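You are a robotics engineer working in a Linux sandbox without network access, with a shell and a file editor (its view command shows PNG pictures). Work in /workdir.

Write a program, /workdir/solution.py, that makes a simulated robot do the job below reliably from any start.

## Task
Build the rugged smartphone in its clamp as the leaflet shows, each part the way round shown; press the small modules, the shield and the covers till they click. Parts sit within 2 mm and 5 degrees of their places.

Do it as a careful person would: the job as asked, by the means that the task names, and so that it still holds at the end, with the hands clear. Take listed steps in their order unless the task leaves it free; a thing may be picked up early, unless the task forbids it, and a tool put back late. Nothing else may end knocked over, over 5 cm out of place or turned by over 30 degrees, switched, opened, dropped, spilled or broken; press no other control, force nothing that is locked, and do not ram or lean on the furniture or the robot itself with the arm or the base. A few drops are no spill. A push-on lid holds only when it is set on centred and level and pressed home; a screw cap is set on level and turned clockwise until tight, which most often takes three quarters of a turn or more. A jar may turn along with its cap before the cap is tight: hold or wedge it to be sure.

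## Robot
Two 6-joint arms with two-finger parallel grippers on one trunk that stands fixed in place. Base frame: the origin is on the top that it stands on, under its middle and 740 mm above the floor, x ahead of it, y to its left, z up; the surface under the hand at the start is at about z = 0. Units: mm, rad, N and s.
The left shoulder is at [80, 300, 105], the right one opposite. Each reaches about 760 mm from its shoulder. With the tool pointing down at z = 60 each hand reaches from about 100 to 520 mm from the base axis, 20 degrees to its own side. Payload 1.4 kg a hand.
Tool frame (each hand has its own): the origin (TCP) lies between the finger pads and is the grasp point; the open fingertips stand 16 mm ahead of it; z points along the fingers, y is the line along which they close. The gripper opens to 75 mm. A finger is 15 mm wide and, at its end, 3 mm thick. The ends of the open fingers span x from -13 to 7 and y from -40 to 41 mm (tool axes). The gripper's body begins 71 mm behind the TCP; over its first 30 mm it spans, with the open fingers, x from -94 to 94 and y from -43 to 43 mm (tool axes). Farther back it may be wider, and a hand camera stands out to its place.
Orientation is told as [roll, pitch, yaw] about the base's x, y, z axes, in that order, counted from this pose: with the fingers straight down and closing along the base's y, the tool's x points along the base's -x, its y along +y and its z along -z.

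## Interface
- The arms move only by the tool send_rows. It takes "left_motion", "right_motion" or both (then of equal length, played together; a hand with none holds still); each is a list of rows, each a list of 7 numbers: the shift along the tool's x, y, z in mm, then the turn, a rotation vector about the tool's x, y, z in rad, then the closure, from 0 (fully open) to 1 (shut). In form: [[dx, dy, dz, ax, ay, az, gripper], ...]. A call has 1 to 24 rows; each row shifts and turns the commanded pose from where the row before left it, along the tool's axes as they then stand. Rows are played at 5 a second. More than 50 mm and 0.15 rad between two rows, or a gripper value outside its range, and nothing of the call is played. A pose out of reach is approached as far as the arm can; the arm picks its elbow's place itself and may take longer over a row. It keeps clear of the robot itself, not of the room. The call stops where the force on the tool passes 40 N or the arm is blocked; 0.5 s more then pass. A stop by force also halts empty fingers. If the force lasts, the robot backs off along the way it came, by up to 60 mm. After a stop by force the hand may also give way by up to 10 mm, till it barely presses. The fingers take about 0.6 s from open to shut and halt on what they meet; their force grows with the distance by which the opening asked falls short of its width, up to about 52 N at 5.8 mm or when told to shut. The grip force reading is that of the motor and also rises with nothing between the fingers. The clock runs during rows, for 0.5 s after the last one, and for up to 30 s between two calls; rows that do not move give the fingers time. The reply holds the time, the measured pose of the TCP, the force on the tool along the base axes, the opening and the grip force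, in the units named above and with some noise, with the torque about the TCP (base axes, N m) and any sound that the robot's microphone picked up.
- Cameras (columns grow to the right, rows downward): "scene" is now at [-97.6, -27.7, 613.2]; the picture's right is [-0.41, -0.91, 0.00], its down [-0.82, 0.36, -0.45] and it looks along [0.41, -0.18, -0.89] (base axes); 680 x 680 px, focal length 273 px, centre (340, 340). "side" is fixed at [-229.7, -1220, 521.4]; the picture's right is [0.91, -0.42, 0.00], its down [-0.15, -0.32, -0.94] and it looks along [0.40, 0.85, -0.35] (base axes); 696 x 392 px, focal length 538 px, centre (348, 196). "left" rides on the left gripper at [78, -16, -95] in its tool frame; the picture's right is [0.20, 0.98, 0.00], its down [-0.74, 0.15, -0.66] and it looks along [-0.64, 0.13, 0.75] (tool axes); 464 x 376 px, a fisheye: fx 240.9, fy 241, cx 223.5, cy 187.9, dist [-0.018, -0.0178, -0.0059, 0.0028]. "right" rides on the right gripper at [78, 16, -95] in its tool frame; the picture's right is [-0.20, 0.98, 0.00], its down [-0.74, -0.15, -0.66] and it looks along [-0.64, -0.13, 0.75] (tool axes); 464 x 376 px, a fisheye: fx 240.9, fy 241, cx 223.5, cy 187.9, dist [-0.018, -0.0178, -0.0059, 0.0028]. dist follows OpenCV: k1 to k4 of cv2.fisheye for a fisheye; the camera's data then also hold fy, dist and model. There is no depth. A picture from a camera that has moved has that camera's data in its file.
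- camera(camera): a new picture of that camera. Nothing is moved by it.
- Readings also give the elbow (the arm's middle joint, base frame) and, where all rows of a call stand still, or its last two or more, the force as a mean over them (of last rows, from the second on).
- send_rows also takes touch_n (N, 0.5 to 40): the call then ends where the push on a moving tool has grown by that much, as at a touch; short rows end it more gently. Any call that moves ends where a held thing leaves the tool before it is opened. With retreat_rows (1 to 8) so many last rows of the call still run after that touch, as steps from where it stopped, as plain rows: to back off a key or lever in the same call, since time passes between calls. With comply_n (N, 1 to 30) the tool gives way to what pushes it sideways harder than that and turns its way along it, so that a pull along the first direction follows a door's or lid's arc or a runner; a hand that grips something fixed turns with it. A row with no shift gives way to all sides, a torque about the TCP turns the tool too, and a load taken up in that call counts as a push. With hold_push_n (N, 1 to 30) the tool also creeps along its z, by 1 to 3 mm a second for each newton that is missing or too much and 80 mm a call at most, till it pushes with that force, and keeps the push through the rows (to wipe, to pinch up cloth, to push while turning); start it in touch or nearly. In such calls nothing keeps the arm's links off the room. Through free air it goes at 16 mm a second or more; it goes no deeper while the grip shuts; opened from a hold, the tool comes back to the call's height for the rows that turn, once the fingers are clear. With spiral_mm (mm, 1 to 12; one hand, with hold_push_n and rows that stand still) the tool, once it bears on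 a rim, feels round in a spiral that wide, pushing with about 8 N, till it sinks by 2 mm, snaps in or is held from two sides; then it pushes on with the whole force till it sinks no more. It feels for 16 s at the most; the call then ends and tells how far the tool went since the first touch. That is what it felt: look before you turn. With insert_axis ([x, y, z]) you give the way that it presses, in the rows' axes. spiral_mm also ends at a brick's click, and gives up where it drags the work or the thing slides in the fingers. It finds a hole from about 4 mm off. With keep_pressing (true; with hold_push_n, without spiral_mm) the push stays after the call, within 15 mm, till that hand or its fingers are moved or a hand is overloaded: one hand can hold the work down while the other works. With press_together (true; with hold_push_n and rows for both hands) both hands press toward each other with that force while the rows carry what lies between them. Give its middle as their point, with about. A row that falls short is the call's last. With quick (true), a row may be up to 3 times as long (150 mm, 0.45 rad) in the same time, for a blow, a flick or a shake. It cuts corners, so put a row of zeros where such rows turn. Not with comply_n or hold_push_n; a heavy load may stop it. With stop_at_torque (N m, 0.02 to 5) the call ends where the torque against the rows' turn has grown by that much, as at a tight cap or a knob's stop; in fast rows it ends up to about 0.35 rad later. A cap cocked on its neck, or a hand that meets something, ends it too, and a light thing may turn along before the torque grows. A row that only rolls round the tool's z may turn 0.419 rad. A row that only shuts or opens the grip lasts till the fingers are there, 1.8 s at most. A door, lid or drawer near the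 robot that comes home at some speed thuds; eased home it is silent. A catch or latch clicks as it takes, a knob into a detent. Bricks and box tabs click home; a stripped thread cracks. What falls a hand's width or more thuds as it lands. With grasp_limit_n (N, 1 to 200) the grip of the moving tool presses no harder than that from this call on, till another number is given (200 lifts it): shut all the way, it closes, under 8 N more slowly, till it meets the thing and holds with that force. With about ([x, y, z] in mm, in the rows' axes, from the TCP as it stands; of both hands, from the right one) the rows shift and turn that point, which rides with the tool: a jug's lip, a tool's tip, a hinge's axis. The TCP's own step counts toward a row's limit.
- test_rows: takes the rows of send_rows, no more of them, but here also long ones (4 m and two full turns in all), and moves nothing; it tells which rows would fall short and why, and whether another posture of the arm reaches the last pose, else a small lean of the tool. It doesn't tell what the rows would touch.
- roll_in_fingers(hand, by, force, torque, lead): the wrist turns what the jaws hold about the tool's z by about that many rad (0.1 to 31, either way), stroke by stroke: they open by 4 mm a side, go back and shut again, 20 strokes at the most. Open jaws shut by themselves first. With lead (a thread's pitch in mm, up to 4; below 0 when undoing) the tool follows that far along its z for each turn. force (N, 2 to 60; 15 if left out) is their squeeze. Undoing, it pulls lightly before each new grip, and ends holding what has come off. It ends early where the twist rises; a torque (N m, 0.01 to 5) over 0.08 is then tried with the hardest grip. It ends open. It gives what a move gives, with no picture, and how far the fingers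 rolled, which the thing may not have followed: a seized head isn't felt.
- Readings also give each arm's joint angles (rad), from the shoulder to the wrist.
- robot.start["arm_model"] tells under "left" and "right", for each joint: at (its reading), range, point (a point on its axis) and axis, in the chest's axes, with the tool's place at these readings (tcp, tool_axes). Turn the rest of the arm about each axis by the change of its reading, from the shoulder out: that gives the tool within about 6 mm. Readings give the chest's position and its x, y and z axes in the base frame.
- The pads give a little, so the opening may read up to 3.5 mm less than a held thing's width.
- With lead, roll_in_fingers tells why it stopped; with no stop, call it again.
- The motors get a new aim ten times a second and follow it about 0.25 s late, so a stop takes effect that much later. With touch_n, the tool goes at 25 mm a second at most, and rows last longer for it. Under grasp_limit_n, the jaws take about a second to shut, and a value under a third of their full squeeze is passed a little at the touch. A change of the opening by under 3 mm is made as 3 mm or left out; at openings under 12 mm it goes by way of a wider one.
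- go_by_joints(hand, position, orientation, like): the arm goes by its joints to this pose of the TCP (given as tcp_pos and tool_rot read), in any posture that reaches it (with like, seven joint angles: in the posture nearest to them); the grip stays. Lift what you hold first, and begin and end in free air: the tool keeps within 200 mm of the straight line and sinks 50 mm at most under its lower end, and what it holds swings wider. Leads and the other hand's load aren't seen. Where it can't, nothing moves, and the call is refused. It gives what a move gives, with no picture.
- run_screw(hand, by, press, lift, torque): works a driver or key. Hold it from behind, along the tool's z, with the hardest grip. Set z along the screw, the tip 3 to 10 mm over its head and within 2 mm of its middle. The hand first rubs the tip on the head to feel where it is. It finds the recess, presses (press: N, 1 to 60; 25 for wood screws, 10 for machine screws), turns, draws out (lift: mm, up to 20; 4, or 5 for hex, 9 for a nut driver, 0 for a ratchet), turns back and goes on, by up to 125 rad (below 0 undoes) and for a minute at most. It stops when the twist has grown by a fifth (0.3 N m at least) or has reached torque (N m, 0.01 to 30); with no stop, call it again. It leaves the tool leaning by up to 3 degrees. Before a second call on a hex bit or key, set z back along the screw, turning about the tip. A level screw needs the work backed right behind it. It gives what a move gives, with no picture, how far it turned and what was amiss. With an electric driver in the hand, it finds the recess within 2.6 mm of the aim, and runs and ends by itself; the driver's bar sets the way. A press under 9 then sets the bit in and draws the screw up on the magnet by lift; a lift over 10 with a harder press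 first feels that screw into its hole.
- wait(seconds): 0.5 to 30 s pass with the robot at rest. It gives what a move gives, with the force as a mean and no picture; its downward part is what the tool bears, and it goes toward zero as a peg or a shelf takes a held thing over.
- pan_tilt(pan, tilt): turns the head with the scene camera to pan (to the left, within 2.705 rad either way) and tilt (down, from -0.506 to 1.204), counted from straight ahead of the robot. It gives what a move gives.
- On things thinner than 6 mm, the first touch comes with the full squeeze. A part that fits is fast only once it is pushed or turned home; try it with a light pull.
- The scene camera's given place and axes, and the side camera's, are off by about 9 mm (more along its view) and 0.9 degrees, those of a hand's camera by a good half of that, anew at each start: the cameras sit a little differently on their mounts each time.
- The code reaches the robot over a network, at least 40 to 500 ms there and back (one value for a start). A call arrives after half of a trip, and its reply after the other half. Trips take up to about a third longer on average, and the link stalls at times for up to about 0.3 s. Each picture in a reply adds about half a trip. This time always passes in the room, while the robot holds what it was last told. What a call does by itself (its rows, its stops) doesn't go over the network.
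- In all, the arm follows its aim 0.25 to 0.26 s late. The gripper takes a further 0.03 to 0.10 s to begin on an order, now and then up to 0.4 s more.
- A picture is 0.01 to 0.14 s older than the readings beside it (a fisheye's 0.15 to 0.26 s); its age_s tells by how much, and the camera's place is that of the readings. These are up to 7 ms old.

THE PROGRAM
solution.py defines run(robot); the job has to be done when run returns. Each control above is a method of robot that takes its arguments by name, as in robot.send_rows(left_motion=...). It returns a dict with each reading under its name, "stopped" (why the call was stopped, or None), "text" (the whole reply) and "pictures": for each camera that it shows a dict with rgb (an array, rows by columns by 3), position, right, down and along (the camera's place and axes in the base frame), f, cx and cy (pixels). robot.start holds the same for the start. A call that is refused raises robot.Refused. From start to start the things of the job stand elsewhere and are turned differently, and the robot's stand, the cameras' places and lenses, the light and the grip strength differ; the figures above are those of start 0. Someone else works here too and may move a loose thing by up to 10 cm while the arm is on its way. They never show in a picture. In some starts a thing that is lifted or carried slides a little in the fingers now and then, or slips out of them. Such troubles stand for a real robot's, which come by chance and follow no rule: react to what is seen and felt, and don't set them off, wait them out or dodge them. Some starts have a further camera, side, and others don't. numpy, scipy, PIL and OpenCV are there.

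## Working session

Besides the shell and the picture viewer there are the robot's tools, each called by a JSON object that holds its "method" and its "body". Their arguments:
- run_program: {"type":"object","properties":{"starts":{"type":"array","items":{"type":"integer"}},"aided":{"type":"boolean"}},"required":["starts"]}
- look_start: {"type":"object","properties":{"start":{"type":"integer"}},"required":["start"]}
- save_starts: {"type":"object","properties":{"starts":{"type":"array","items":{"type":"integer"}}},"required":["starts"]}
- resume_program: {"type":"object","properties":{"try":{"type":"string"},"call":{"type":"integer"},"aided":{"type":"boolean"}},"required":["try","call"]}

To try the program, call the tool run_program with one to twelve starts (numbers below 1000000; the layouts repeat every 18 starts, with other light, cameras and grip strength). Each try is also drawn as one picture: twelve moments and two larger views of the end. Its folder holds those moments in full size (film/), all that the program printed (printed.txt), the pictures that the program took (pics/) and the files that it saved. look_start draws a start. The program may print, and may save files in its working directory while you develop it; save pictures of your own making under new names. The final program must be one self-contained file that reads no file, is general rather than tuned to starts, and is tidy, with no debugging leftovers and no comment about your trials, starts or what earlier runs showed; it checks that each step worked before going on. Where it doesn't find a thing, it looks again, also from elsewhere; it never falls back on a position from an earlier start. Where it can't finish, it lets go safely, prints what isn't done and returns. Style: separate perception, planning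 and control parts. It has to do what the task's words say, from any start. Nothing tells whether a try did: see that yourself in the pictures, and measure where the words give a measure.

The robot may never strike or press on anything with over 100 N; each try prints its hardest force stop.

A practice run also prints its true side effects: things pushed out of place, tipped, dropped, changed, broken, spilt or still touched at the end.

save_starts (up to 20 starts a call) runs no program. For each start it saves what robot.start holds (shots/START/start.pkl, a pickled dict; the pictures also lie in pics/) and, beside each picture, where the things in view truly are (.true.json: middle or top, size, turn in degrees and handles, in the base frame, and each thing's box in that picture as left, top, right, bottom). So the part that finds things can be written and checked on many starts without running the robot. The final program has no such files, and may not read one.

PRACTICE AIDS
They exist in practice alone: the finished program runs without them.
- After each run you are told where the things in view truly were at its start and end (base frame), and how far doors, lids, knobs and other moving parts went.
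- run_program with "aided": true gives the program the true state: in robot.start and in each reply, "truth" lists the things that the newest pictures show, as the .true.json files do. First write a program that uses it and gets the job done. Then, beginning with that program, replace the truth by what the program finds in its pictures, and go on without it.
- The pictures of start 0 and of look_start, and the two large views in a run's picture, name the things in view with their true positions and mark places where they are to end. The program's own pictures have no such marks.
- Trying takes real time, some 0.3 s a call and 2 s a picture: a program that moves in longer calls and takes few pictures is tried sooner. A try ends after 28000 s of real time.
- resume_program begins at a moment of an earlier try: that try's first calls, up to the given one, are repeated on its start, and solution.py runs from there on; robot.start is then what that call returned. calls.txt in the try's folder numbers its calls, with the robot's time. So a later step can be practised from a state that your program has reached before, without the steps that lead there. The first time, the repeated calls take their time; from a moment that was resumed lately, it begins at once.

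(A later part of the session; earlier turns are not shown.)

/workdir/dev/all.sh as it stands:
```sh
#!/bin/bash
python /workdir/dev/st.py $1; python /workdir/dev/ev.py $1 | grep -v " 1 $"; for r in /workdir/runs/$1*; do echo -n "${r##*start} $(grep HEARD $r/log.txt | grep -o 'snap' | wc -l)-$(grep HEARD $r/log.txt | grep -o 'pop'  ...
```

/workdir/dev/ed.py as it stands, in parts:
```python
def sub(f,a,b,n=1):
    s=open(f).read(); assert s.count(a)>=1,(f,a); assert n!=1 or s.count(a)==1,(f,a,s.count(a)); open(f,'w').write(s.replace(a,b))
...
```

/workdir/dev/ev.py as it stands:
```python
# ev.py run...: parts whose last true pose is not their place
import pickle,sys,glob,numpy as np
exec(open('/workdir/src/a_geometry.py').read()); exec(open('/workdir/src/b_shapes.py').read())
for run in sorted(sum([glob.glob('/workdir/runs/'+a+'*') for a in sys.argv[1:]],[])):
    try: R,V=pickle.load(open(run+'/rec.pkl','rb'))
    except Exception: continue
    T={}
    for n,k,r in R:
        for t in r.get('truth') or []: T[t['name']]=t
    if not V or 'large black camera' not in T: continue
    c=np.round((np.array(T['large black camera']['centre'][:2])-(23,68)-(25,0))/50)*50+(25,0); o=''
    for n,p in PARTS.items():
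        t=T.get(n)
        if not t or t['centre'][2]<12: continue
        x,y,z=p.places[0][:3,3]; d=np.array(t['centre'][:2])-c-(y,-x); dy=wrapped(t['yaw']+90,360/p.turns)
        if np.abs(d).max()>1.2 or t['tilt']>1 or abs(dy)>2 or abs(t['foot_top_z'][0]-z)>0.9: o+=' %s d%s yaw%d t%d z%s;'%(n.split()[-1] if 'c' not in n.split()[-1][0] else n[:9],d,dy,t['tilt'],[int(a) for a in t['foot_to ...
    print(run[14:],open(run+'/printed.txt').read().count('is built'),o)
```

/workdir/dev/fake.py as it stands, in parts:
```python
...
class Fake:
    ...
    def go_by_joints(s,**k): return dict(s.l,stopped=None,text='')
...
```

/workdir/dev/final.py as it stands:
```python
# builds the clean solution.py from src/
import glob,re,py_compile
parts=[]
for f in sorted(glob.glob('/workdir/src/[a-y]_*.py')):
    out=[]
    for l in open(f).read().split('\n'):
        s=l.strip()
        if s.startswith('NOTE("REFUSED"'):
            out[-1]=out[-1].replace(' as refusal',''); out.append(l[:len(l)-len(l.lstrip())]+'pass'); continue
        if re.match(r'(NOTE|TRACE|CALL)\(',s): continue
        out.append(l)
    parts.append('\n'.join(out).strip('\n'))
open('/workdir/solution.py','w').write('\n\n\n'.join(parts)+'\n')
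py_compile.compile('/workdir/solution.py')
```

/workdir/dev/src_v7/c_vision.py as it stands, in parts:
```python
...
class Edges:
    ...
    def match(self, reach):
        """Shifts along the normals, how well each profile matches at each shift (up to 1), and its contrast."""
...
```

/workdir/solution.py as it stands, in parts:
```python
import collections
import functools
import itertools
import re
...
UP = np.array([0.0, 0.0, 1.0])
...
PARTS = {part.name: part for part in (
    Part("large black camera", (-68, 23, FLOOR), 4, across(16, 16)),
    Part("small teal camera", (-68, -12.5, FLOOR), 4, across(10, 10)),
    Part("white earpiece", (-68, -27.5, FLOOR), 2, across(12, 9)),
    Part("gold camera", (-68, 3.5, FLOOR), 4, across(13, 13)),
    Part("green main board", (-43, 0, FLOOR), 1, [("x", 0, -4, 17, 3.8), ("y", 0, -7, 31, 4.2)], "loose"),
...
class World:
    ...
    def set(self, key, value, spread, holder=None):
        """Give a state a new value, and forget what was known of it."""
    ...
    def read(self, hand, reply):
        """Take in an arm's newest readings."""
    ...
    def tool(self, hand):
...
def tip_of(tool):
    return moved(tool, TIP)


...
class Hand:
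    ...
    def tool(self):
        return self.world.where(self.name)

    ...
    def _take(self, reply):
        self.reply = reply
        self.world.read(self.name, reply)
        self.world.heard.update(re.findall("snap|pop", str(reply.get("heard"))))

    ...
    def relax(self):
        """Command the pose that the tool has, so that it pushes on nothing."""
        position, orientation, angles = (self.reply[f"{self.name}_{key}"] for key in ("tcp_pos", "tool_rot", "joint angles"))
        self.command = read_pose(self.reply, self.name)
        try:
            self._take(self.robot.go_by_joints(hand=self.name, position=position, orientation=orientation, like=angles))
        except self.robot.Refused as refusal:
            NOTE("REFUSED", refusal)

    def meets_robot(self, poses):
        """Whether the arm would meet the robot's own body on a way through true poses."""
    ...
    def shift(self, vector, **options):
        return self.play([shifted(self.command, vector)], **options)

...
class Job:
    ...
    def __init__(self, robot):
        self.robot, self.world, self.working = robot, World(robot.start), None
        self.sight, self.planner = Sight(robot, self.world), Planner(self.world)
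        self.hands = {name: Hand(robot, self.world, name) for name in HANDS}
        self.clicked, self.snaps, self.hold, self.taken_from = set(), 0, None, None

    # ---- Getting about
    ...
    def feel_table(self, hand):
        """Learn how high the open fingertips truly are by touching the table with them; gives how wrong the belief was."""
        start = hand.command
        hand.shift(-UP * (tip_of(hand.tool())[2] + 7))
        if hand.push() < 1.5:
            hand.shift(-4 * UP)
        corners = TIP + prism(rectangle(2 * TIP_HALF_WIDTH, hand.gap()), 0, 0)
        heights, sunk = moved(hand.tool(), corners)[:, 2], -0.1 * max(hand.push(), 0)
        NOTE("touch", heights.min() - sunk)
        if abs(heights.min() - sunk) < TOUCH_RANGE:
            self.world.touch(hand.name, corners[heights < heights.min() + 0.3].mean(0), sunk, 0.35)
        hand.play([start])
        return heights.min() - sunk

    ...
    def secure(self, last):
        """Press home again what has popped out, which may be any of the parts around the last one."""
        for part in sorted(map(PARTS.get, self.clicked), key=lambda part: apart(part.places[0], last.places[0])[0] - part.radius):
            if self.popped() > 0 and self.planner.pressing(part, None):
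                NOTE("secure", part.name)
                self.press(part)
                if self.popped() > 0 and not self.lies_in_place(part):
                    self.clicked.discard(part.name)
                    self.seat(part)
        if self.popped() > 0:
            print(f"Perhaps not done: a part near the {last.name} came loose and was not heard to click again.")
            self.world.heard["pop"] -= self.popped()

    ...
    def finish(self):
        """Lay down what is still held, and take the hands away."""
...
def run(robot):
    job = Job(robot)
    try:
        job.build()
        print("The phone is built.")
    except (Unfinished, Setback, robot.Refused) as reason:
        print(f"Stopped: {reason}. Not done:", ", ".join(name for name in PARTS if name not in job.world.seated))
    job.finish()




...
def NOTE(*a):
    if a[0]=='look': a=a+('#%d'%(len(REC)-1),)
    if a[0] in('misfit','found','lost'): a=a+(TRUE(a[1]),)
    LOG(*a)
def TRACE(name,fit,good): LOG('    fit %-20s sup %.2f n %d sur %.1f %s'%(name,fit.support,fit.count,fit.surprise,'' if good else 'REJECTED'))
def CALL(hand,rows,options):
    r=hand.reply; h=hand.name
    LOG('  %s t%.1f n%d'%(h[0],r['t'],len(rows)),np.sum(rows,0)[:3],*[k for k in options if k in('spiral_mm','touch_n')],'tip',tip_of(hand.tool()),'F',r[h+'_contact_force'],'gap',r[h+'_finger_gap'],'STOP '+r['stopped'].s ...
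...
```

{"method": "run_program", "body": {"starts": [62,64,66,67,69,63,65,68,70,71], "aided": true}}

```text
start 62: the program ran to its end; ended at 1317 s after 763 calls; force stops 0; side effects: none; picture: runs/032_start62/film.png
truly, at the start (base frame, mm): green main board middle [135.0, -24.0, 4.0], turned -39.0 degrees; silver battery middle [237.0, 269.0, 5.0], turned 5.0 degrees; large black camera middle [295.0, 190.0, 4.0], turned 169.0 degrees; gold camera middle [429.0, -60.0, 4.0], turned -26.0 degrees; white earpiece middle [114.0, 127.0, 4.0], turned -83.0 degrees; loudspeaker middle [407.0, -425.0, 4.0], turned 147.0 degrees; blue charging module middle [297.0, -320.0, 4.0], turned -149.0 degrees; yellow card reader middle [211.0, -46.0, 3.0], turned -19.0 degrees; silver buzzer middle [385.0, -200.0, 3.0], turned 86.0 degrees; red headphone jack middle [413.0, 65.0, 4.0], turned -22.0 degrees; black camera cover middle [388.0, -283.0, 7.0], turned 146.0 degrees; grey speaker cover middle [272.0, -224.0, 7.0], turned 173.0 degrees; orange battery door middle [223.0, -372.0, 7.0], turned -145.0 degrees; copper shield middle [62.0, 56.0, 3.0], turned 104.0 degrees; leaflet middle [570.0, -47.0, 133.0], turned -89.0 degrees
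truly, at the end (base frame, mm): green main board middle [325.0, -7.0, 22.0], turned -90.0 degrees; silver battery middle [325.0, -53.0, 23.0], turned -90.0 degrees; large black camera middle [348.0, 18.0, 23.0], turned 0.0 degrees; gold camera middle [328.0, 18.0, 23.0], turned -90.0 degrees; small teal camera middle [312.0, 18.0, 23.0], turned 180.0 degrees; white earpiece middle [297.0, 18.0, 22.0], turned -90.0 degrees; loudspeaker middle [345.0, -106.0, 22.0], turned 90.0 degrees; blue charging module middle [318.0, -120.0, 22.0], turned -90.0 degrees; yellow card reader middle [320.0, -96.0, 21.0], turned -90.0 degrees; silver buzzer middle [299.0, -97.0, 21.0], turned -89.0 degrees; red headphone jack middle [298.0, -119.0, 22.0], turned -90.0 degrees; black camera cover middle [325.0, 4.0, 28.0], turned -90.0 degrees; grey speaker cover middle [325.0, -107.0, 28.0], turned -89.0 degrees; orange battery door middle [325.0, -53.0, 28.0], turned 90.0 degrees; copper shield middle [318.0, -7.0, 24.0], turned 91.0 degrees
Setback: the orange battery door did not go in.
The phone is built.
calls 764 pics 192 cpu 235

start 64: the program ran to its end; ended at 1637 s after 852 calls; force stops 0; side effects: none; picture: runs/032_start64/film.png
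truly, at the start (base frame, mm): green main board middle [293.0, 115.0, 4.0], turned -107.0 degrees; silver battery middle [175.0, 174.0, 5.0], turned 115.0 degrees; large black camera middle [238.0, 317.0, 4.0], turned 26.0 degrees; gold camera middle [464.0, 219.0, 4.0], turned 160.0 degrees; small teal camera middle [487.0, 450.0, 4.0], turned 7.0 degrees; white earpiece middle [285.0, 418.0, 4.0], turned -170.0 degrees; loudspeaker middle [377.0, -216.0, 4.0], turned 71.0 degrees; blue charging module middle [471.0, 284.0, 4.0], turned 96.0 degrees; yellow card reader middle [420.0, -26.0, 3.0], turned 95.0 degrees; silver buzzer middle [298.0, 11.0, 3.0], turned -154.0 degrees; red headphone jack middle [371.0, 295.0, 4.0], turned 105.0 degrees; black camera cover middle [479.0, -228.0, 7.0], turned 163.0 degrees; grey speaker cover middle [443.0, -117.0, 7.0], turned -129.0 degrees; orange battery door middle [242.0, -183.0, 7.0], turned -156.0 degrees; copper shield middle [303.0, 491.0, 3.0], turned 118.0 degrees; leaflet middle [612.0, 137.0, 133.0], turned -90.0 degrees
truly, at the end (base frame, mm): green main board middle [375.0, 193.0, 22.0], turned -90.0 degrees; silver battery middle [375.0, 147.0, 23.0], turned -90.0 degrees; large black camera middle [398.0, 218.0, 23.0], turned 0.0 degrees; gold camera middle [378.0, 218.0, 23.0], turned -90.0 degrees; small teal camera middle [362.0, 218.0, 23.0], turned 0.0 degrees; white earpiece middle [347.0, 218.0, 22.0], turned 89.0 degrees; loudspeaker middle [395.0, 94.0, 22.0], turned 90.0 degrees; blue charging module middle [368.0, 80.0, 22.0], turned 90.0 degrees; yellow card reader middle [370.0, 104.0, 21.0], turned -180.0 degrees; silver buzzer middle [349.0, 103.0, 21.0], turned 90.0 degrees;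 red headphone jack middle [348.0, 81.0, 22.0], turned 90.0 degrees; black camera cover middle [375.0, 204.0, 28.0], turned -90.0 degrees; grey speaker cover middle [375.0, 93.0, 28.0], turned -90.0 degrees; orange battery door middle [375.0, 147.0, 28.0], turned -90.0 degrees; copper shield middle [368.0, 193.0, 24.0], turned 89.0 degrees
Setback: the green main board did not go in.
The phone is built.
calls 853 pics 221 cpu 260

start 66: the program ran to its end; ended at 1208 s after 800 calls; force stops 0; side effects: none; picture: runs/032_start66/film.png
truly, at the start (base frame, mm): green main board middle [514.0, 233.0, 4.0], turned -159.0 degrees; silver battery middle [125.0, 184.0, 5.0], turned 142.0 degrees; large black camera middle [395.0, 168.0, 4.0], turned -108.0 degrees; gold camera middle [137.0, 34.0, 4.0], turned -140.0 degrees; small teal camera middle [398.0, -202.0, 4.0], turned -179.0 degrees; white earpiece middle [419.0, 312.0, 4.0], turned 138.0 degrees; loudspeaker middle [391.0, -467.0, 4.0], turned 144.0 degrees; blue charging module middle [388.0, 123.0, 4.0], turned -41.0 degrees; yellow card reader middle [259.0, -77.0, 3.0], turned 167.0 degrees; silver buzzer middle [470.0, 22.0, 3.0], turned -164.0 degrees; red headphone jack middle [149.0, -31.0, 4.0], turned 15.0 degrees; black camera cover middle [342.0, -236.0, 7.0], turned -11.0 degrees; grey speaker cover middle [328.0, -361.0, 7.0], turned 123.0 degrees; orange battery door middle [516.0, -353.0, 7.0], turned 118.0 degrees; copper shield middle [255.0, 80.0, 3.0], turned 72.0 degrees; leaflet middle [624.0, -50.0, 133.0], turned -90.0 degrees
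truly, at the end (base frame, mm): green main board middle [375.0, -7.0, 22.0], turned -90.0 degrees; silver battery middle [375.0, -53.0, 23.0], turned -90.0 degrees; large black camera middle [398.0, 18.0, 23.0], turned -90.0 degrees; gold camera middle [378.0, 18.0, 23.0], turned -90.0 degrees; small teal camera middle [362.0, 18.0, 23.0], turned 90.0 degrees; white earpiece middle [347.0, 18.0, 22.0], turned 90.0 degrees; loudspeaker middle [395.0, -106.0, 22.0], turned 90.0 degrees; blue charging module middle [368.0, -120.0, 22.0], turned 90.0 degrees; yellow card reader middle [370.0, -96.0, 21.0], turned 91.0 degrees; silver buzzer middle [349.0, -97.0, 21.0], turned -90.0 degrees; red headphone jack middle [348.0, -119.0, 22.0], turned 90.0 degrees; black camera cover middle [375.0, 4.0, 28.0], turned -90.0 degrees; grey speaker cover middle [375.0, -107.0, 28.0], turned -90.0 degrees; orange battery door middle [375.0, -53.0, 28.0], turned -90.0 degrees; copper shield middle [368.0, -7.0, 24.0], turned -90.0 degrees
Setback: the large black camera did not go in.
The phone is built.
calls 801 pics 206 cpu 225

start 67: the program ran to its end; ended at 1419 s after 886 calls; force stops 0; side effects: none; picture: runs/032_start67/film.png
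truly, at the start (base frame, mm): green main board middle [233.0, -7.0, 4.0], turned 169.0 degrees; silver battery middle [395.0, 163.0, 5.0], turned 17.0 degrees; large black camera middle [58.0, 63.0, 4.0], turned 116.0 degrees; gold camera middle [239.0, -90.0, 4.0], turned -76.0 degrees; white earpiece middle [424.0, 77.0, 4.0], turned 46.0 degrees; loudspeaker middle [193.0, -365.0, 4.0], turned -139.0 degrees; blue charging module middle [209.0, -139.0, 4.0], turned 25.0 degrees; yellow card reader middle [236.0, -271.0, 3.0], turned -159.0 degrees; silver buzzer middle [432.0, -28.0, 3.0], turned -5.0 degrees; red headphone jack middle [78.0, -166.0, 4.0], turned 164.0 degrees; black camera cover middle [366.0, -213.0, 7.0], turned -42.0 degrees; grey speaker cover middle [323.0, -403.0, 7.0], turned 106.0 degrees; orange battery door middle [454.0, -367.0, 7.0], turned -122.0 degrees; copper shield middle [404.0, 271.0, 3.0], turned -7.0 degrees; leaflet middle [564.0, 28.0, 133.0], turned -91.0 degrees
truly, at the end (base frame, mm): green main board middle [325.0, 43.0, 22.0], turned -90.0 degrees; silver battery middle [325.0, -3.0, 23.0], turned -90.0 degrees; large black camera middle [348.0, 68.0, 23.0], turned 90.0 degrees; gold camera middle [328.0, 68.0, 23.0], turned 90.0 degrees; blue charging module middle [318.0, -70.0, 22.0], turned 90.0 degrees; black camera cover middle [325.0, 54.0, 28.0], turned -90.0 degrees; grey speaker cover middle [325.0, -57.0, 28.0], turned -90.0 degrees; orange battery door middle [325.0, -3.0, 28.0], turned -90.0 degrees; copper shield middle [318.0, 43.0, 24.0], turned -90.0 degrees
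Setback: the orange battery door did not go in.
The phone is built.
calls 887 pics 206 cpu 222

start 69: the program ran to its end; ended at 1013 s after 675 calls; force stops 1, the hardest at 40 N; side effects: none; picture: runs/032_start69/film.png
truly, at the start (base frame, mm): green main board middle [233.0, 362.0, 4.0], turned -147.0 degrees; silver battery middle [423.0, 425.0, 5.0], turned 102.0 degrees; large black camera middle [241.0, -39.0, 4.0], turned 166.0 degrees; gold camera middle [400.0, 308.0, 4.0], turned -69.0 degrees; small teal camera middle [147.0, 180.0, 4.0], turned 64.0 degrees; white earpiece middle [331.0, 190.0, 4.0], turned 120.0 degrees; loudspeaker middle [234.0, -183.0, 4.0], turned -132.0 degrees; blue charging module middle [408.0, 209.0, 4.0], turned -103.0 degrees; yellow card reader middle [292.0, 178.0, 3.0], turned 55.0 degrees; silver buzzer middle [433.0, -118.0, 3.0], turned 137.0 degrees; red headphone jack middle [168.0, 137.0, 4.0], turned 147.0 degrees; black camera cover middle [338.0, -177.0, 7.0], turned 158.0 degrees; grey speaker cover middle [216.0, 75.0, 7.0], turned 74.0 degrees; orange battery door middle [474.0, -248.0, 7.0], turned 119.0 degrees; copper shield middle [193.0, 183.0, 3.0], turned -107.0 degrees; leaflet middle [611.0, 90.0, 133.0], turned -92.0 degrees
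truly, at the end (base frame, mm): green main board middle [375.0, 93.0, 22.0], turned -90.0 degrees; silver battery middle [375.0, 47.0, 23.0], turned -90.0 degrees; large black camera middle [398.0, 118.0, 23.0], turned 180.0 degrees; gold camera middle [378.0, 118.0, 23.0], turned -179.0 degrees; small teal camera middle [362.0, 118.0, 23.0], turned -1.0 degrees; white earpiece middle [347.0, 118.0, 22.0], turned 89.0 degrees; loudspeaker middle [395.0, -6.0, 22.0], turned 90.0 degrees; blue charging module middle [368.0, -20.0, 22.0], turned 89.0 degrees; yellow card reader middle [370.0, 4.0, 21.0], turned 0.0 degrees; silver buzzer middle [349.0, 3.0, 21.0], turned -90.0 degrees; red headphone jack middle [348.0, -19.0, 22.0], turned -90.0 degrees; black camera cover middle [375.0, 104.0, 28.0], turned -90.0 degrees; grey speaker cover middle [375.0, -7.0, 28.0], turned -90.0 degrees; orange battery door middle [375.0, 47.0, 28.0], turned 90.0 degrees; copper shield middle [368.0, 93.0, 24.0], turned -91.0 degrees
The phone is built.
calls 676 pics 169 cpu 178

start 63: the program ran to its end; ended at 1495 s after 881 calls; force stops 1, the hardest at 40 N; side effects: none; picture: runs/032_start63/film.png
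truly, at the start (base frame, mm): green main board middle [273.0, -204.0, 4.0], turned -143.0 degrees; silver battery middle [272.0, 16.0, 5.0], turned -117.0 degrees; large black camera middle [478.0, 150.0, 4.0], turned 180.0 degrees; gold camera middle [308.0, 123.0, 4.0], turned -123.0 degrees; small teal camera middle [431.0, -78.0, 4.0], turned -68.0 degrees; white earpiece middle [223.0, -88.0, 4.0], turned 72.0 degrees; loudspeaker middle [306.0, -103.0, 4.0], turned -152.0 degrees; blue charging module middle [404.0, -249.0, 4.0], turned 56.0 degrees; yellow card reader middle [208.0, -255.0, 3.0], turned -4.0 degrees; silver buzzer middle [136.0, 78.0, 3.0], turned 27.0 degrees; red headphone jack middle [396.0, -321.0, 4.0], turned 147.0 degrees; black camera cover middle [561.0, -353.0, 7.0], turned 0.0 degrees; grey speaker cover middle [268.0, -393.0, 7.0], turned -85.0 degrees; orange battery door middle [238.0, -521.0, 7.0], turned -83.0 degrees; copper shield middle [361.0, 71.0, 3.0], turned -139.0 degrees; leaflet middle [609.0, -32.0, 133.0], turned -91.0 degrees
truly, at the end (base frame, mm): green main board middle [375.0, -57.0, 22.0], turned -90.0 degrees; silver battery middle [375.0, -103.0, 23.0], turned -90.0 degrees; large black camera middle [398.0, -32.0, 23.0], turned 180.0 degrees; gold camera middle [378.0, -32.0, 23.0], turned -90.0 degrees; white earpiece middle [348.0, -32.0, 22.0], turned -90.0 degrees; loudspeaker middle [395.0, -156.0, 22.0], turned 90.0 degrees; blue charging module middle [368.0, -170.0, 22.0], turned -90.0 degrees; yellow card reader middle [370.0, -146.0, 21.0], turned -90.0 degrees; silver buzzer middle [349.0, -147.0, 21.0], turned 90.0 degrees; red headphone jack middle [348.0, -169.0, 22.0], turned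 90.0 degrees; black camera cover middle [375.0, -46.0, 28.0], turned -90.0 degrees; grey speaker cover middle [375.0, -157.0, 28.0], turned -90.0 degrees; orange battery door middle [375.0, -103.0, 28.0], turned -90.0 degrees; copper shield middle [368.0, -57.0, 24.0], turned -90.0 degrees
Setback: the gold camera did not go in.
Setback: no good grip on the loudspeaker.
Setback: the silver battery slipped out of the fingers.
The phone is built.
calls 882 pics 224 cpu 265

start 65: the program ran to its end; ended at 1307 s after 936 calls; force stops 0; side effects: none; picture: runs/032_start65/film.png
truly, at the start (base frame, mm): green main board middle [345.0, 225.0, 4.0], turned -167.0 degrees; silver battery middle [160.0, 230.0, 5.0], turned -76.0 degrees; large black camera middle [214.0, 103.0, 4.0], turned 54.0 degrees; gold camera middle [249.0, 139.0, 4.0], turned -163.0 degrees; small teal camera middle [443.0, 39.0, 4.0], turned 55.0 degrees; white earpiece middle [318.0, 126.0, 4.0], turned -122.0 degrees; loudspeaker middle [312.0, -103.0, 4.0], turned 71.0 degrees; blue charging module middle [279.0, 69.0, 4.0], turned -140.0 degrees; yellow card reader middle [462.0, 136.0, 3.0], turned -151.0 degrees; silver buzzer middle [404.0, 184.0, 3.0], turned 30.0 degrees; black camera cover middle [107.0, 14.0, 7.0], turned -139.0 degrees; grey speaker cover middle [475.0, -224.0, 7.0], turned 126.0 degrees; orange battery door middle [289.0, -394.0, 7.0], turned -1.0 degrees; copper shield middle [283.0, 15.0, 3.0], turned -94.0 degrees; leaflet middle [622.0, 66.0, 133.0], turned -90.0 degrees
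truly, at the end (base frame, mm): green main board middle [375.0, 93.0, 22.0], turned -90.0 degrees; silver battery middle [375.0, 47.0, 23.0], turned -90.0 degrees; large black camera middle [398.0, 118.0, 23.0], turned -89.0 degrees; gold camera middle [378.0, 118.0, 23.0], turned -90.0 degrees; white earpiece middle [347.0, 118.0, 22.0], turned 90.0 degrees; loudspeaker middle [395.0, -6.0, 22.0], turned 90.0 degrees; blue charging module middle [368.0, -20.0, 22.0], turned -90.0 degrees; yellow card reader middle [370.0, 4.0, 21.0], turned 180.0 degrees; silver buzzer middle [349.0, 3.0, 21.0], turned 91.0 degrees; black camera cover middle [375.0, 104.0, 28.0], turned -91.0 degrees; grey speaker cover middle [375.0, -7.0, 28.0], turned -90.0 degrees; orange battery door middle [375.0, 47.0, 28.0], turned -90.0 degrees; copper shield middle [368.0, 93.0, 24.0], turned -90.0 degrees
Setback: no good grip on the white earpiece.
Setback: the orange battery door did not go in.
The phone is built.
calls 937 pics 237 cpu 231

start 68: the program ran to its end; ended at 1097 s after 782 calls; force stops 0; side effects: none; picture: runs/032_start68/film.png
truly, at the start (base frame, mm): green main board middle [397.0, 30.0, 4.0], turned 8.0 degrees; silver battery middle [233.0, 367.0, 5.0], turned 161.0 degrees; large black camera middle [185.0, 271.0, 4.0], turned 96.0 degrees; gold camera middle [82.0, 2.0, 4.0], turned 108.0 degrees; small teal camera middle [189.0, 174.0, 4.0], turned 103.0 degrees; white earpiece middle [259.0, 104.0, 4.0], turned 125.0 degrees; loudspeaker middle [108.0, 111.0, 4.0], turned 36.0 degrees; blue charging module middle [367.0, 200.0, 4.0], turned 135.0 degrees; yellow card reader middle [275.0, -100.0, 3.0], turned 98.0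 degrees; silver buzzer middle [118.0, 53.0, 3.0], turned -8.0 degrees; red headphone jack middle [417.0, 86.0, 4.0], turned 160.0 degrees; black camera cover middle [486.0, -256.0, 7.0], turned -42.0 degrees; grey speaker cover middle [116.0, -161.0, 7.0], turned 107.0 degrees; orange battery door middle [342.0, -279.0, 7.0], turned -10.0 degrees; copper shield middle [241.0, 223.0, 3.0], turned -120.0 degrees; leaflet middle [574.0, 50.0, 133.0], turned -90.0 degrees
truly, at the end (base frame, mm): green main board middle [325.0, 93.0, 22.0], turned -90.0 degrees; silver battery middle [325.0, 47.0, 23.0], turned -90.0 degrees; large black camera middle [348.0, 118.0, 23.0], turned -90.0 degrees; gold camera middle [328.0, 118.0, 23.0], turned 179.0 degrees; small teal camera middle [312.0, 118.0, 23.0], turned 90.0 degrees; white earpiece middle [297.0, 118.0, 22.0], turned -90.0 degrees; loudspeaker middle [345.0, -6.0, 22.0], turned -89.0 degrees; blue charging module middle [318.0, -20.0, 22.0], turned 90.0 degrees; yellow card reader middle [320.0, 4.0, 21.0], turned 0.0 degrees; silver buzzer middle [299.0, 3.0, 21.0], turned 90.0 degrees; red headphone jack middle [298.0, -19.0, 22.0], turned 90.0 degrees; black camera cover middle [325.0, 104.0, 28.0], turned -90.0 degrees; grey speaker cover middle [325.0, -7.0, 28.0], turned -90.0 degrees; orange battery door middle [325.0, 47.0, 28.0], turned -90.0 degrees; copper shield middle [318.0, 93.0, 24.0], turned -90.0 degrees
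Setback: no good grip on the white earpiece.
Setback: the grey speaker cover is not where it was.
The phone is built.
calls 783 pics 205 cpu 219

start 70: the program ran to its end; ended at 1168 s after 817 calls; force stops 0; side effects: none; picture: runs/032_start70/film.png
truly, at the start (base frame, mm): green main board middle [212.0, 320.0, 4.0], turned -9.0 degrees; silver battery middle [288.0, -19.0, 5.0], turned -94.0 degrees; large black camera middle [303.0, 148.0, 4.0], turned 142.0 degrees; gold camera middle [280.0, 88.0, 4.0], turned -90.0 degrees; white earpiece middle [456.0, -195.0, 4.0], turned -122.0 degrees; loudspeaker middle [462.0, 26.0, 4.0], turned 19.0 degrees; blue charging module middle [579.0, -309.0, 4.0], turned 35.0 degrees; yellow card reader middle [461.0, -123.0, 3.0], turned 111.0 degrees; silver buzzer middle [232.0, -383.0, 3.0], turned 69.0 degrees; red headphone jack middle [133.0, 201.0, 4.0], turned 21.0 degrees; black camera cover middle [214.0, -283.0, 7.0], turned -9.0 degrees; grey speaker cover middle [337.0, -236.0, 7.0], turned -146.0 degrees; orange battery door middle [372.0, -450.0, 7.0], turned 148.0 degrees; copper shield middle [478.0, 265.0, 3.0], turned 63.0 degrees; leaflet middle [624.0, -50.0, 133.0], turned -90.0 degrees
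truly, at the end (base frame, mm): green main board middle [375.0, -7.0, 22.0], turned -90.0 degrees; silver battery middle [375.0, -53.0, 23.0], turned -90.0 degrees; large black camera middle [398.0, 18.0, 23.0], turned 0.0 degrees; gold camera middle [378.0, 18.0, 23.0], turned 0.0 degrees; small teal camera middle [362.0, 18.0, 23.0], turned 0.0 degrees; white earpiece middle [347.0, 18.0, 22.0], turned -90.0 degrees; loudspeaker middle [395.0, -106.0, 22.0], turned -90.0 degrees; blue charging module middle [368.0, -120.0, 22.0], turned 90.0 degrees; yellow card reader middle [370.0, -96.0, 21.0], turned -180.0 degrees; silver buzzer middle [349.0, -97.0, 21.0], turned 90.0 degrees; red headphone jack middle [348.0, -119.0, 22.0], turned 90.0 degrees; black camera cover middle [375.0, 4.0, 28.0], turned -90.0 degrees; grey speaker cover middle [375.0, -107.0, 28.0], turned -90.0 degrees; orange battery door middle [375.0, -53.0, 28.0], turned -90.0 degrees; copper shield middle [368.0, -7.0, 24.0], turned 90.0 degrees
The phone is built.
calls 818 pics 192 cpu 200

start 71: the program ran to its end; ended at 1286 s after 895 calls; force stops 0; side effects: none; picture: runs/032_start71/film.png
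truly, at the start (base frame, mm): green main board middle [294.0, 186.0, 4.0], turned -144.0 degrees; silver battery middle [197.0, 377.0, 5.0], turned 135.0 degrees; large black camera middle [424.0, 209.0, 4.0], turned 70.0 degrees; gold camera middle [384.0, 270.0, 4.0], turned 137.0 degrees; small teal camera middle [464.0, -54.0, 4.0], turned 178.0 degrees; white earpiece middle [468.0, 77.0, 4.0], turned 102.0 degrees; loudspeaker middle [377.0, -149.0, 4.0], turned 5.0 degrees; blue charging module middle [207.0, 194.0, 4.0], turned -18.0 degrees; yellow card reader middle [382.0, -103.0, 3.0], turned -45.0 degrees; silver buzzer middle [461.0, -246.0, 3.0], turned -5.0 degrees; red headphone jack middle [294.0, -33.0, 4.0], turned -58.0 degrees; black camera cover middle [253.0, -321.0, 7.0], turned -63.0 degrees; grey speaker cover middle [254.0, -118.0, 7.0], turned -109.0 degrees; orange battery door middle [387.0, -316.0, 7.0], turned 26.0 degrees; copper shield middle [412.0, 371.0, 3.0], turned -81.0 degrees; leaflet middle [592.0, 59.0, 133.0], turned -88.0 degrees
truly, at the end (base frame, mm): silver battery middle [375.0, 47.0, 23.0], turned -90.0 degrees; large black camera middle [398.0, 118.0, 23.0], turned -90.0 degrees; gold camera middle [378.0, 118.0, 23.0], turned 90.0 degrees; loudspeaker middle [395.0, -6.0, 22.0], turned -90.0 degrees; yellow card reader middle [370.0, 4.0, 21.0], turned -90.0 degrees; red headphone jack middle [348.0, -19.0, 22.0], turned 90.0 degrees; black camera cover middle [375.0, 104.0, 28.0], turned -90.0 degrees; grey speaker cover middle [375.0, -7.0, 28.0], turned -90.0 degrees; orange battery door middle [375.0, 47.0, 28.0], turned -90.0 degrees; copper shield middle [368.0, 93.0, 24.0], turned -91.0 degrees
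Setback: the orange battery door did not go in.
Setback: the orange battery door did not go in.
The phone is built.
calls 896 pics 228 cpu 208
```

```bash
cd /workdir && cp -r src dev/src_v8 && dev/all.sh 032
```

```text
62   larC:pS smaC:pS earp:pS golC:psS boar:ps shie:dpb* jack:pS modu:pS loud:pSb*<pop>* buzz:pS read:pS batt:ps blaV:pb* greV:pb* door:pss!psb*
63   larC:dpS smaC:pS earp:pS golC:pSssb!pS boar:pss[the force on ] shie:pb* jack:pS modu:pS loud:p!pS buzz:pssbsbPb* read:pS batt:pXps blaV:pb* greV:pb* door:psb*
64   larC:pS smaC:pS earp:psb* golC:pS boar:psss!pss shie:pb* jack:psb* modu:pS loud:dpS buzz:pS read:dpS batt:#ps blaV:dpb* greV:dpb* door:dpSb*
65   larC:pS smaC:psssb* earp:p!dpS golC:pS boar:pss shie:pb* jack:pS modu:pS loud:psb* buzz:dpS read:psb* batt:pss blaV:pb* greV:pb* door:pSs!pS
66   larC:psss!psb* smaC:pS earp:pS golC:pS boar:psss shie:pb* jack:psb* modu:dpS loud:ps* buzz:pS read:ps* batt:ps blaV:pb* greV:pb* door:pSsb*
67   larC:dpS smaC:psb* earp:pS golC:pS boar:ps shie:pb* jack:################dpsb* modu:pS loud:psb* buzz:pS read:psb* batt:ps blaV:dpb* greV:pb* door:psbs!psb*
68   larC:pS smaC:pS earp:p!psS golC:dpsb* boar:ps shie:pb* jack:pS modu:psb* loud:pS buzz:pS read:pS batt:ps blaV:dpb* greV:p!????##dpb* door:pSb*
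69   larC:pS smaC:p[the force on ]s* earp:ps* golC:pS boar:ps shie:pb* jack:pS modu:pS loud:pS buzz:pS read:pS batt:ps blaV:dpb* greV:pb* door:dpS
70   larC:pS smaC:psS earp:pS golC:pS boar:ps shie:pb* jack:dpS modu:dpS loud:dpsb* buzz:pS read:pS batt:ps blaV:pb* greV:pb* door:psbS
71   larC:pS smaC:dpS earp:dps golC:pS boar:ps shie:pb* jack:pppsb* modu:pS loud:psb* buzz:pS read:pS batt:ps blaV:dpb* greV:pb* door:dpss!pSbs!psb*
62 14-1 | 63 13-0 | 64 13-0 | 65 13-0 | 66 13-0 | 67 13-0 | 68 13-0 | 69 13-0 | 70 13-0 | 71 13-0 | 
```

```bash
cd /workdir && for r in 63 69; do grep -v " fit \|^look\|taken" runs/032_start$r/log.txt | grep -B14 -A4 "STOP the force" | sed -E "s/ +/ /g" | cut -c1-140; echo; done; grep -v " fit \|^look\|taken" runs/032_start62/log.txt | grep -B16 -A6 "HEARD pop" | sed -E "s/ +/ /g" | cut -c1-140
```

```text
 r t701.0 n1 [0.35 0.4 0.97] tip [365.54 -62.37 25.1] F (3.40 2.70 0.30) gap 29.80 
 r t704.4 n1 [-0.56 -0.21 -0.41] tip [365.31 -63.09 24.56] F (0.60 0.40 0.10) gap 29.80 
 r t705.4 n1 [-0.78 -0.29 -0.59] tip [366.42 -61.81 25.98] F (-0.40 -1.00 -0.30) gap 29.80 
 r t706.4 n1 [0.17 0.44 0.45] tip [366.54 -61.69 26.08] F (-0.40 -0.70 -1.10) gap 29.80 
 r t707.4 n1 [0.22 0.48 0.48] tip [366.57 -61.7 26.08] F (0.00 1.00 -0.10) gap 29.80 
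 r t708.4 n1 [0.22 0.5 0.48] tip [365.42 -62.72 24.4] F (1.10 0.20 0.90) gap 29.80 
 r t709.3 n1 [-0.37 -0.15 -0.54] tip [365.65 -62.87 24.4] F (0.10 -0.40 0.30) gap 29.80 
 r t710.3 n1 [-0.45 -0.02 -0.53] tip [365.85 -62.54 25.4] F (-3.20 -2.40 -0.90) gap 29.80 
pre [0.43 0.12 4.59 -0.12 -0.07 0.15]
 r t728.7 n2 [0. 0. 0.] spiral_mm tip [366.99 -62.77 18.78] F (-0.90 2.30 10.70) gap 29.80 
 r t729.9 n2 [-0.34 0.34 -9.61] tip [367.13 -62.54 19.28] F (-6.10 -3.60 3.90) gap 29.80 
post [0.14 0.18 -0.59 0.03 -1.01 0.08] 0.18
misfit green main board 0.20 -0.59 1.02 TRUE [375.0, -57.0] yaw -90.0 tilt 0 z [18.0, 25.0]
 r t739.7 n1 [0. 0. 0.] tip [366.53 -61.86 20.83] F (0.90 -0.50 0.50) gap 34.50 
 r t740.8 n2 [-0.74 0.52 -21.38] tip [364.82 -61.79 22.04] F (0.20 0.90 0.30) gap 38.90 STOP the force on the tool passed its limit at 40 N 
final [0.16 0.14 -0.31 0.02 -2.23 0.1]
misfit green main board 0.22 -0.31 2.24 TRUE [375.0, -57.0] yaw -90.0 tilt 0 z [18.0, 25.0]
PART copper shield
misfit green main board 0.22 -0.31 2.24 TRUE [375.0, -57.0] yaw -90.0 tilt 0 z [18.0, 25.0]

 l t165.8 n2 [0.78 0.15 -20.62] tip [393.26 115.53 37.56] F (-0.30 0.30 -1.20) gap 18.90 
final [-0.8 0.04 -0.01 -0.07 -0.18 0.02]
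misfit large black camera 0.80 -0.01 0.20 TRUE [398.0, 118.0] yaw 180.0 tilt 0 z [18.0, 27.0]
PART small teal camera
direct 0.00
 l t167.8 n1 [0.08 -0.95 -3.31] tip [393.53 114.88 43.17] F (-2.40 1.80 -1.40) gap 18.90 
 l t168.6 n1 [0. 0. 0.] tip [393.51 115.39 42.54] F (-1.80 0.70 -1.30) gap 21.90 
MOVE small teal camera (left x 1) 0.00 place
 l t174.1 n24 [158.5 -28.1 -17.95] tip [173.74 152.9 62.83] F (2.80 -1.40 2.10) gap 21.90 
 l t175.3 n3 [-6.76 39.36 23.84] tip [143.02 180.32 39.28] F (0.70 -2.30 0.70) gap 21.90 
inspect small teal camera ((0.51 0.81 1.00 1.00)) (2.88 0.00)
 l t176.8 n2 [-0.38 -1.74 23.98] tip [142.85 180.01 14.19] F (-0.30 -0.40 2.00) gap 21.90 
 l t182.1 n1 [0.23 -1.02 1.29] tip [143.18 180.5 11.77] F (-0.50 -1.70 1.80) gap 21.90 
 l t182.8 n1 [0.6 -0.33 8.57] tip [142.87 179.47 3.37] F (0.80 0.50 1.10) gap 21.90 
 l t188.3 n1 [-0.37 -0.09 10.59] tip [143.37 179.04 -0.26] F (-0.90 0.90 -0.20) gap 21.90 STOP the force on the tool passed its limit at 40 
 l t189.8 n1 [-0.14 -0.03 4.] tip [143.49 178.96 -0.46] F (-0.20 1.20 5.90) gap 21.90 
touch 0.12
 l t190.7 n1 [0.61 0.77 -7.41] tip [141.88 180.27 1.8] F (0.30 -0.60 -2.30) gap 21.90 
 l t191.6 n1 [-0.15 -1.22 -1.41] tip [143.18 179.15 3.27] F (-0.80 0.20 -1.30) gap 21.90 

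 r t834.3 n1 [-0.61 0.17 -1.58] tip [341.5 -112.34 25.74] F (0.40 1.10 -1.30) gap 35.00 
 r t836.5 n1 [-0.65 0.02 -0.24] tip [342.3 -111.19 28.22] F (1.70 -0.10 0.40) gap 35.00 
 r t837.4 n1 [0.32 -0.91 1.91] tip [342.17 -111.29 26.69] F (1.30 0.10 1.90) gap 35.00 
 r t838.5 n1 [0.13 -0.65 0.55] tip [342.12 -111.22 26.82] F (1.00 -0.50 0.10) gap 35.00 
 r t839.5 n1 [0.1 -0.65 0.6] tip [341.96 -111.6 26.44] F (0.10 0.30 0.40) gap 35.00 
 r t840.5 n1 [-0. -0.43 0.37] tip [341.71 -112.01 25.91] F (0.40 0.90 -0.20) gap 35.00 
pre [-0.27 -0.24 4.59 0.06 -0.12 -0.02]
 r t848.4 n2 [0. 0. 0.] spiral_mm tip [341.74 -111.96 21.98] F (0.90 -0.20 0.30) gap 35.00 STOP it sank and bears again, or is held from two
post [0.42 0.55 1.08 -0.03 0.45 -0.04] -0.41
misfit loudspeaker 0.57 1.08 0.45 TRUE [345.0, -106.0] yaw 90.0 tilt 0 z [21.0, 29.0]
bear
 r t851.4 n2 [0.78 -0.85 13.95] tip [343.41 -112.03 20.17] F (3.20 1.50 8.00) gap 35.00 
 r t852.6 n2 [0.78 -0.85 13.95] tip [343.07 -112.17 18.62] F (3.20 2.00 14.00) gap 35.00 
 r t853.8 n2 [0.78 -0.85 13.95] tip [343.03 -112.11 18.16] F (1.50 -0.40 20.90) gap 35.00 
 r t855.0 n2 [0.71 -0.77 12.58] tip [342.87 -111.5 17.11] F (-1.10 -2.10 27.30) gap 35.00 
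 r t856.0 n1 [0.26 -0.28 4.61] tip [341.48 -112.25 16.03] F (0.20 -1.70 29.70) gap 35.00 HEARD snap 
 r t858.2 n7 [-1.87 2.03 -33.26] tip [342.93 -112.21 19.04] F (-3.90 -1.70 11.50) gap 35.00 HEARD pop 
 r t859.6 n3 [-0.59 0.65 -10.59] tip [342.97 -112.15 19.44] F (-2.30 -2.60 4.30) gap 35.00 HEARD snap 
 r t862.1 n1 [0. 0. 0.] tip [343.72 -110.88 20.7] F (0.50 -0.70 0.40) gap 39.20 
 r t863.3 n2 [-3.25 1.89 -21.58] tip [343.36 -111.28 38.92] F (-2.40 -1.10 -1.80) gap 39.00 
final [0.08 -0.07 -0.05 0.02 0.02 0.44]
misfit loudspeaker 0.21 -0.05 0.03 TRUE [345.0, -106.0] yaw 90.0 tilt 0 z [18.0, 26.0]
PART silver buzzer
```

```bash
cd /workdir && cat > dev/snapf.py <<'EOF'
import re,glob,sys,collections,numpy as np
D=collections.defaultdict(list); N=collections.defaultdict(list)
for run in sorted(sum([glob.glob('/workdir/runs/'+a+'*') for a in sys.argv[1:]],[])):
    bear=False
    for l in open(run+'/log.txt'):
        if l.startswith('PART'): part=l[5:].strip()
        if l.startswith('bear'): bear=True; top=0
        m=re.match(r'  [lr] t([\d.]+) n(\d+) \[(.*?)\].*tip \[(.*?)\] F \((.*?)\) gap ([\d.]+)',l)
        if bear and m:
            f=float(m[5].split()[2]); dz=float(m[3].split()[2])
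            if dz<=0: bear=False; N[part].append(run[-2:]); continue
            top=max(top,f)
            if 'snap' in l: D[part].append(round(top)); bear=False
for p in D: print(p.ljust(22),sorted(D[p]),'failed:',N[p])
EOF
python dev/snapf.py 024 029 032
```

```text
gold camera            [6, 9, 13, 14, 14, 15] failed: ['50', '50', '50', '50', '50', '63']
copper shield          [11, 11, 12, 12, 12, 12, 12, 13, 13, 13, 14, 14, 14, 14, 14, 14, 15, 16, 17, 17, 18, 18] failed: []
red headphone jack     [6, 11, 11, 13, 13, 13, 13, 14, 14, 18] failed: []
blue charging module   [11, 12, 13, 21] failed: []
silver buzzer          [9, 12, 12] failed: ['63', '63']
black camera cover     [11, 12, 12, 12, 12, 12, 13, 13, 14, 14, 15, 15, 16, 16, 16, 17, 18, 18, 21, 30] failed: ['57']
grey speaker cover     [8, 11, 12, 12, 13, 13, 13, 14, 14, 15, 15, 16, 17, 19, 20, 20, 20, 20, 21] failed: ['57', '57']
white earpiece         [9, 10, 12, 13, 15] failed: []
loudspeaker            [10, 11, 11, 12, 12, 15, 16, 17, 17, 20, 30] failed: []
yellow card reader     [9, 11, 12, 12, 14, 14, 15, 21] failed: ['56', '56', '56', '56']
orange battery door    [12, 12, 12, 13, 13, 13, 14, 14, 16, 17, 17, 18, 19, 20] failed: ['52', '52', '53', '57', '57', '67', '70', '71']
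large black camera     [10, 10] failed: []
small teal camera      [15, 15] failed: []
```

```bash
cd /workdir && python - <<'EOF'
exec(open('/workdir/dev/ed.py').read())
sub(I,'''        hand.shift(-UP * (tip_of(hand.tool())[2] + 7))
''','''        hand.shift(-UP * (tip_of(hand.tool())[2] + 7), step=4.0)
''')
sub(I,'''        self.clicked, self.snaps, self.hold, self.taken_from = set(), 0, None, None
''','''        self.clicked, self.snaps, self.doubts, self.hold, self.taken_from = set(), 0, [], None, None
''')
sub(I,'''            print(f"Perhaps not done: a part near the {last.name} came loose and was not heard to click again.")
''','''            self.doubts.append(f"a part near the {last.name} came loose and was not heard to click again")
''')
sub(I,'''        print("The phone is built.")
    except (Unfinished, Setback, robot.Refused) as reason:
        print(f"Stopped: {reason}. Not done:", ", ".join(name for name in PARTS if name not in job.world.seated))
    job.finish()''','''    except Exception as reason:  # Whatever ends the work, the hands are still to let go and leave.
        print(f"Stopped: {reason}.")
    job.finish()
    undone = [name for name in PARTS if name not in job.world.seated] + job.doubts
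    print(f"Not done: {'; '.join(undone)}." if undone else "The phone is built.")''')
sub(A,'''import collections
import functools
''','''"""Builds the rugged smartphone in its clamp.

Perception fits shapes of the parts to the hands' pictures, and from them also learns how far the soft arms are
from their readings. Planning picks the hand, the hold and the way for each part. Control takes the parts in the
leaflet's order, sets them in and presses them home, and goes on only once it has heard or seen that a step worked.
"""

import collections
import contextlib
import functools
''')
sub(H,'''        try:
            self._take(self.robot.go_by_joints(hand=self.name, position=position, orientation=orientation, like=angles))
        except self.robot.Refused as refusal:
            NOTE("REFUSED", refusal)
''','''        with contextlib.suppress(self.robot.Refused):
            self._take(self.robot.go_by_joints(hand=self.name, position=position, orientation=orientation, like=angles))
''')
EOF
sed -n 256,311p src/c_vision.py; python dev/final.py; python - <<'EOF'
import ast,re,collections
s=open('/workdir/solution.py').read(); t=ast.parse(s)
words=collections.Counter(re.findall(r'\w+',s))
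defs=set()
for n in ast.walk(t):
    if isinstance(n,(ast.FunctionDef,ast.ClassDef)): defs.add(n.name)
    if isinstance(n,ast.Name) and isinstance(n.ctx,ast.Store): defs.add(n.id)
    if isinstance(n,ast.Attribute) and isinstance(n.ctx,ast.Store): defs.add(n.attr)
print('once:',[d for d in defs if words[d]==1])
# unused locals / args
for f in ast.walk(t):
    if isinstance(f,ast.FunctionDef):
        st={n.id for n in ast.walk(f) if isinstance(n,ast.Name) and isinstance(n.ctx,ast.Store)}|{a.arg for a in f.args.args}
        ld={n.id for n in ast.walk(f) if isinstance(n,ast.Name) and isinstance(n.ctx,ast.Load)}
        u=st-ld-{'_','self'}
        if u: print(f.name,u)
attrs_st={n.attr for n in ast.walk(t) if isinstance(n,ast.Attribute) and isinstance(n.ctx,ast.Store)}
attrs_ld={n.attr for n in ast.walk(t) if isinstance(n,ast.Attribute) and isinstance(n.ctx,ast.Load)}
print(attrs_st-attrs_ld)
L=s.split('\n'); print(len(L),max(map(len,L)),sum(len(l)>130 for l in L))
print([l.strip() for l in L if '#' in l and '====' not in l])
EOF
```

```text
            share = quality * np.exp(-0.5 * ((places - (jacobian @ step)[:, None]) / width) ** 2)
            total = share.sum(1)
            target = (share * places).sum(1) / (total + 1e-9)
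            belief = total / (total + 0.15)
            self.information = jacobian.T @ (jacobian * (trust * belief)[:, None])
            pull = jacobian.T @ (trust * belief * target)
            step = np.linalg.solve(self.information + prior, pull - prior @ offset)
        self.pull = pull - self.information @ step
        self.support = float((strength * belief).sum() / (strength.sum() + 1e-9))
        return step


def log_colours(rgb):
    """Brightness and two colour differences, on a scale on which a change of the light only adds a constant."""
    return np.log(np.maximum(rgb, 0).astype(np.float32) + 12) @ (OPPONENT.T * np.float32([0.8, 1.5, 1.5]))


def detail(image, valid, width):
    """What is left of a picture once its slow changes are taken out; zero where it is not valid."""
    weight = valid.astype(np.float32)[..., None]
    slow = cv2.GaussianBlur(image * weight, (0, 0), width) / (cv2.GaussianBlur(weight, (0, 0), width)[..., None] + 1e-3)
    return (image - slow) * weight


def grid(half_width, half_depth, cell, height):
    x, y = np.meshgrid(*(np.arange(-round(half / cell), round(half / cell) + 1) * cell for half in (half_width, half_depth)))
    return np.stack([x, y, np.full_like(x, height)], -1)


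def search(picture, shape, guess, radius, turns, cell, height, others=()):
    """Slide and turn a shape in its own plane, around a guess in the camera's frame.

    Gives (likeness, pose) for each turn, the best first."""
    half = np.max([np.abs(shape.corners @ rotation((0, 0, turn)).T).max(0) for turn in turns], 0)[:2] + 3 * cell
    margin = int(np.ceil(radius / cell))
    points = moved(guess, grid(*(half + margin * cell), cell, height))
    pixels = picture.project(points)
    valid = picture.inside(pixels) & ~hidden(others, points)
    width = max(2.5, 0.12 * half.min() / cell + 1)
    image = detail(cv2.GaussianBlur(log_colours(picture.sample(pixels)), (0, 0), 0.6), valid, width)
    rays = unit(points[margin:points.shape[0] - margin, margin:points.shape[1] - margin])
    found = []
    for turn in turns:
        labels, colours = cast([(shape, guess @ flat_pose(0, 0, turn))], rays)
        model = cv2.GaussianBlur(log_colours(picture.paint(colours))[labels], (0, 0), 0.8)
        cover = cv2.dilate(np.float32(labels > 0), np.ones((5, 5)))
        model = detail(model, np.ones_like(cover), width) * cover[..., None]
        power = (model ** 2).sum(2)
        likeness = cv2.matchTemplate(image, model, cv2.TM_CCORR) / np.sqrt(
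            (np.maximum(cv2.matchTemplate((image ** 2).sum(2), cover, cv2.TM_CCORR), 0) + 0.05 * power.sum())
            * (np.maximum(cv2.matchTemplate(np.float32(valid), power, cv2.TM_CCORR), 0) + 0.1 * power.sum()) + 1e-9)
        row, column = np.unravel_index(likeness.argmax(), likeness.shape)
        found.append((float(likeness[row, column]), guess @ flat_pose((column - margin) * cell, (row - margin) * cell, turn)))
    return sorted(found, key=lambda item: -item[0])


once: ['run']
set()
2212 147 11
['# Geometry. Poses are 4 x 4 matrices, twists are [shift in mm, rotation vector in rad].', "# What the things look like. Each thing's frame has its origin in the middle of its foot;", '# x runs along the phone toward its speaker end and y away from the robot, as in the leaflet.', "# In the order of the leaflet's steps.", "# Three cross sections of a finger in the tool's frame, from its tip back; y counts from the pad outward.", '# Perception: cameras, ray casting of the shapes, and fitting a shape to a picture', '# Perception: where the hands and the things truly are', "# What a joint's true angle has beyond its reading: an offset, a sag for each N m of load, a slack against", '# the way it last moved, and a drift that changes from posture to posture. Expected values and their spreads:', '# Perception: finding things whose place is not known', '# Perception: taking pictures, and measuring the things in them', '# Planning: what is in the way, how to take a part, and how to get there', '# Control: one hand', '# Control: the job', '# ---- Getting about', '# ---- Looking', '# ---- Handling a part', 'if hand.gap() < 2:  # The fingers have shut above the part: they are higher than was thought.', 'if part.base or part.cover:  # Feeling round would drag a part beneath along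, and turn a cover askew.', '# ---- The steps of the leaflet', 'except Exception as reason:  # Whatever ends the work, the hands are still to let go and leave.']
```

```bash
cd /workdir && python dev/final.py && cp solution.py dev/clean_v2.py && cp -r src dev/src_v9 && grep -c "NOTE\|TRACE\|CALL\|truth\|open(" solution.py; tail -32 solution.py
```

```text
0
                if self.popped() > 0 and not self.lies_in_place(part):
                    self.clicked.discard(part.name)
                    self.seat(part)
        if self.popped() > 0:
            self.doubts.append(f"a part near the {last.name} came loose and was not heard to click again")
            self.world.heard["pop"] -= self.popped()

    def build(self):
        self.get_bearings()
        self.search(PARTS, self.world.where("phone")[:3, 3], 300, 24)
        for part in PARTS.values():
            self.seat(part)
            self.secure(part)

    def finish(self):
        """Lay down what is still held, and take the hands away."""
        for step in (self.unload, lambda: self.working and self.park(self.working)):
            try:
                step()
            except (Setback, self.robot.Refused) as reason:
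                print(f"Could not tidy up: {reason}.")


def run(robot):
    job = Job(robot)
    try:
        job.build()
    except Exception as reason:  # Whatever ends the work, the hands are still to let go and leave.
        print(f"Stopped: {reason}.")
    job.finish()
    undone = [name for name in PARTS if name not in job.world.seated] + job.doubts
    print(f"Not done: {'; '.join(undone)}." if undone else "The phone is built.")
```

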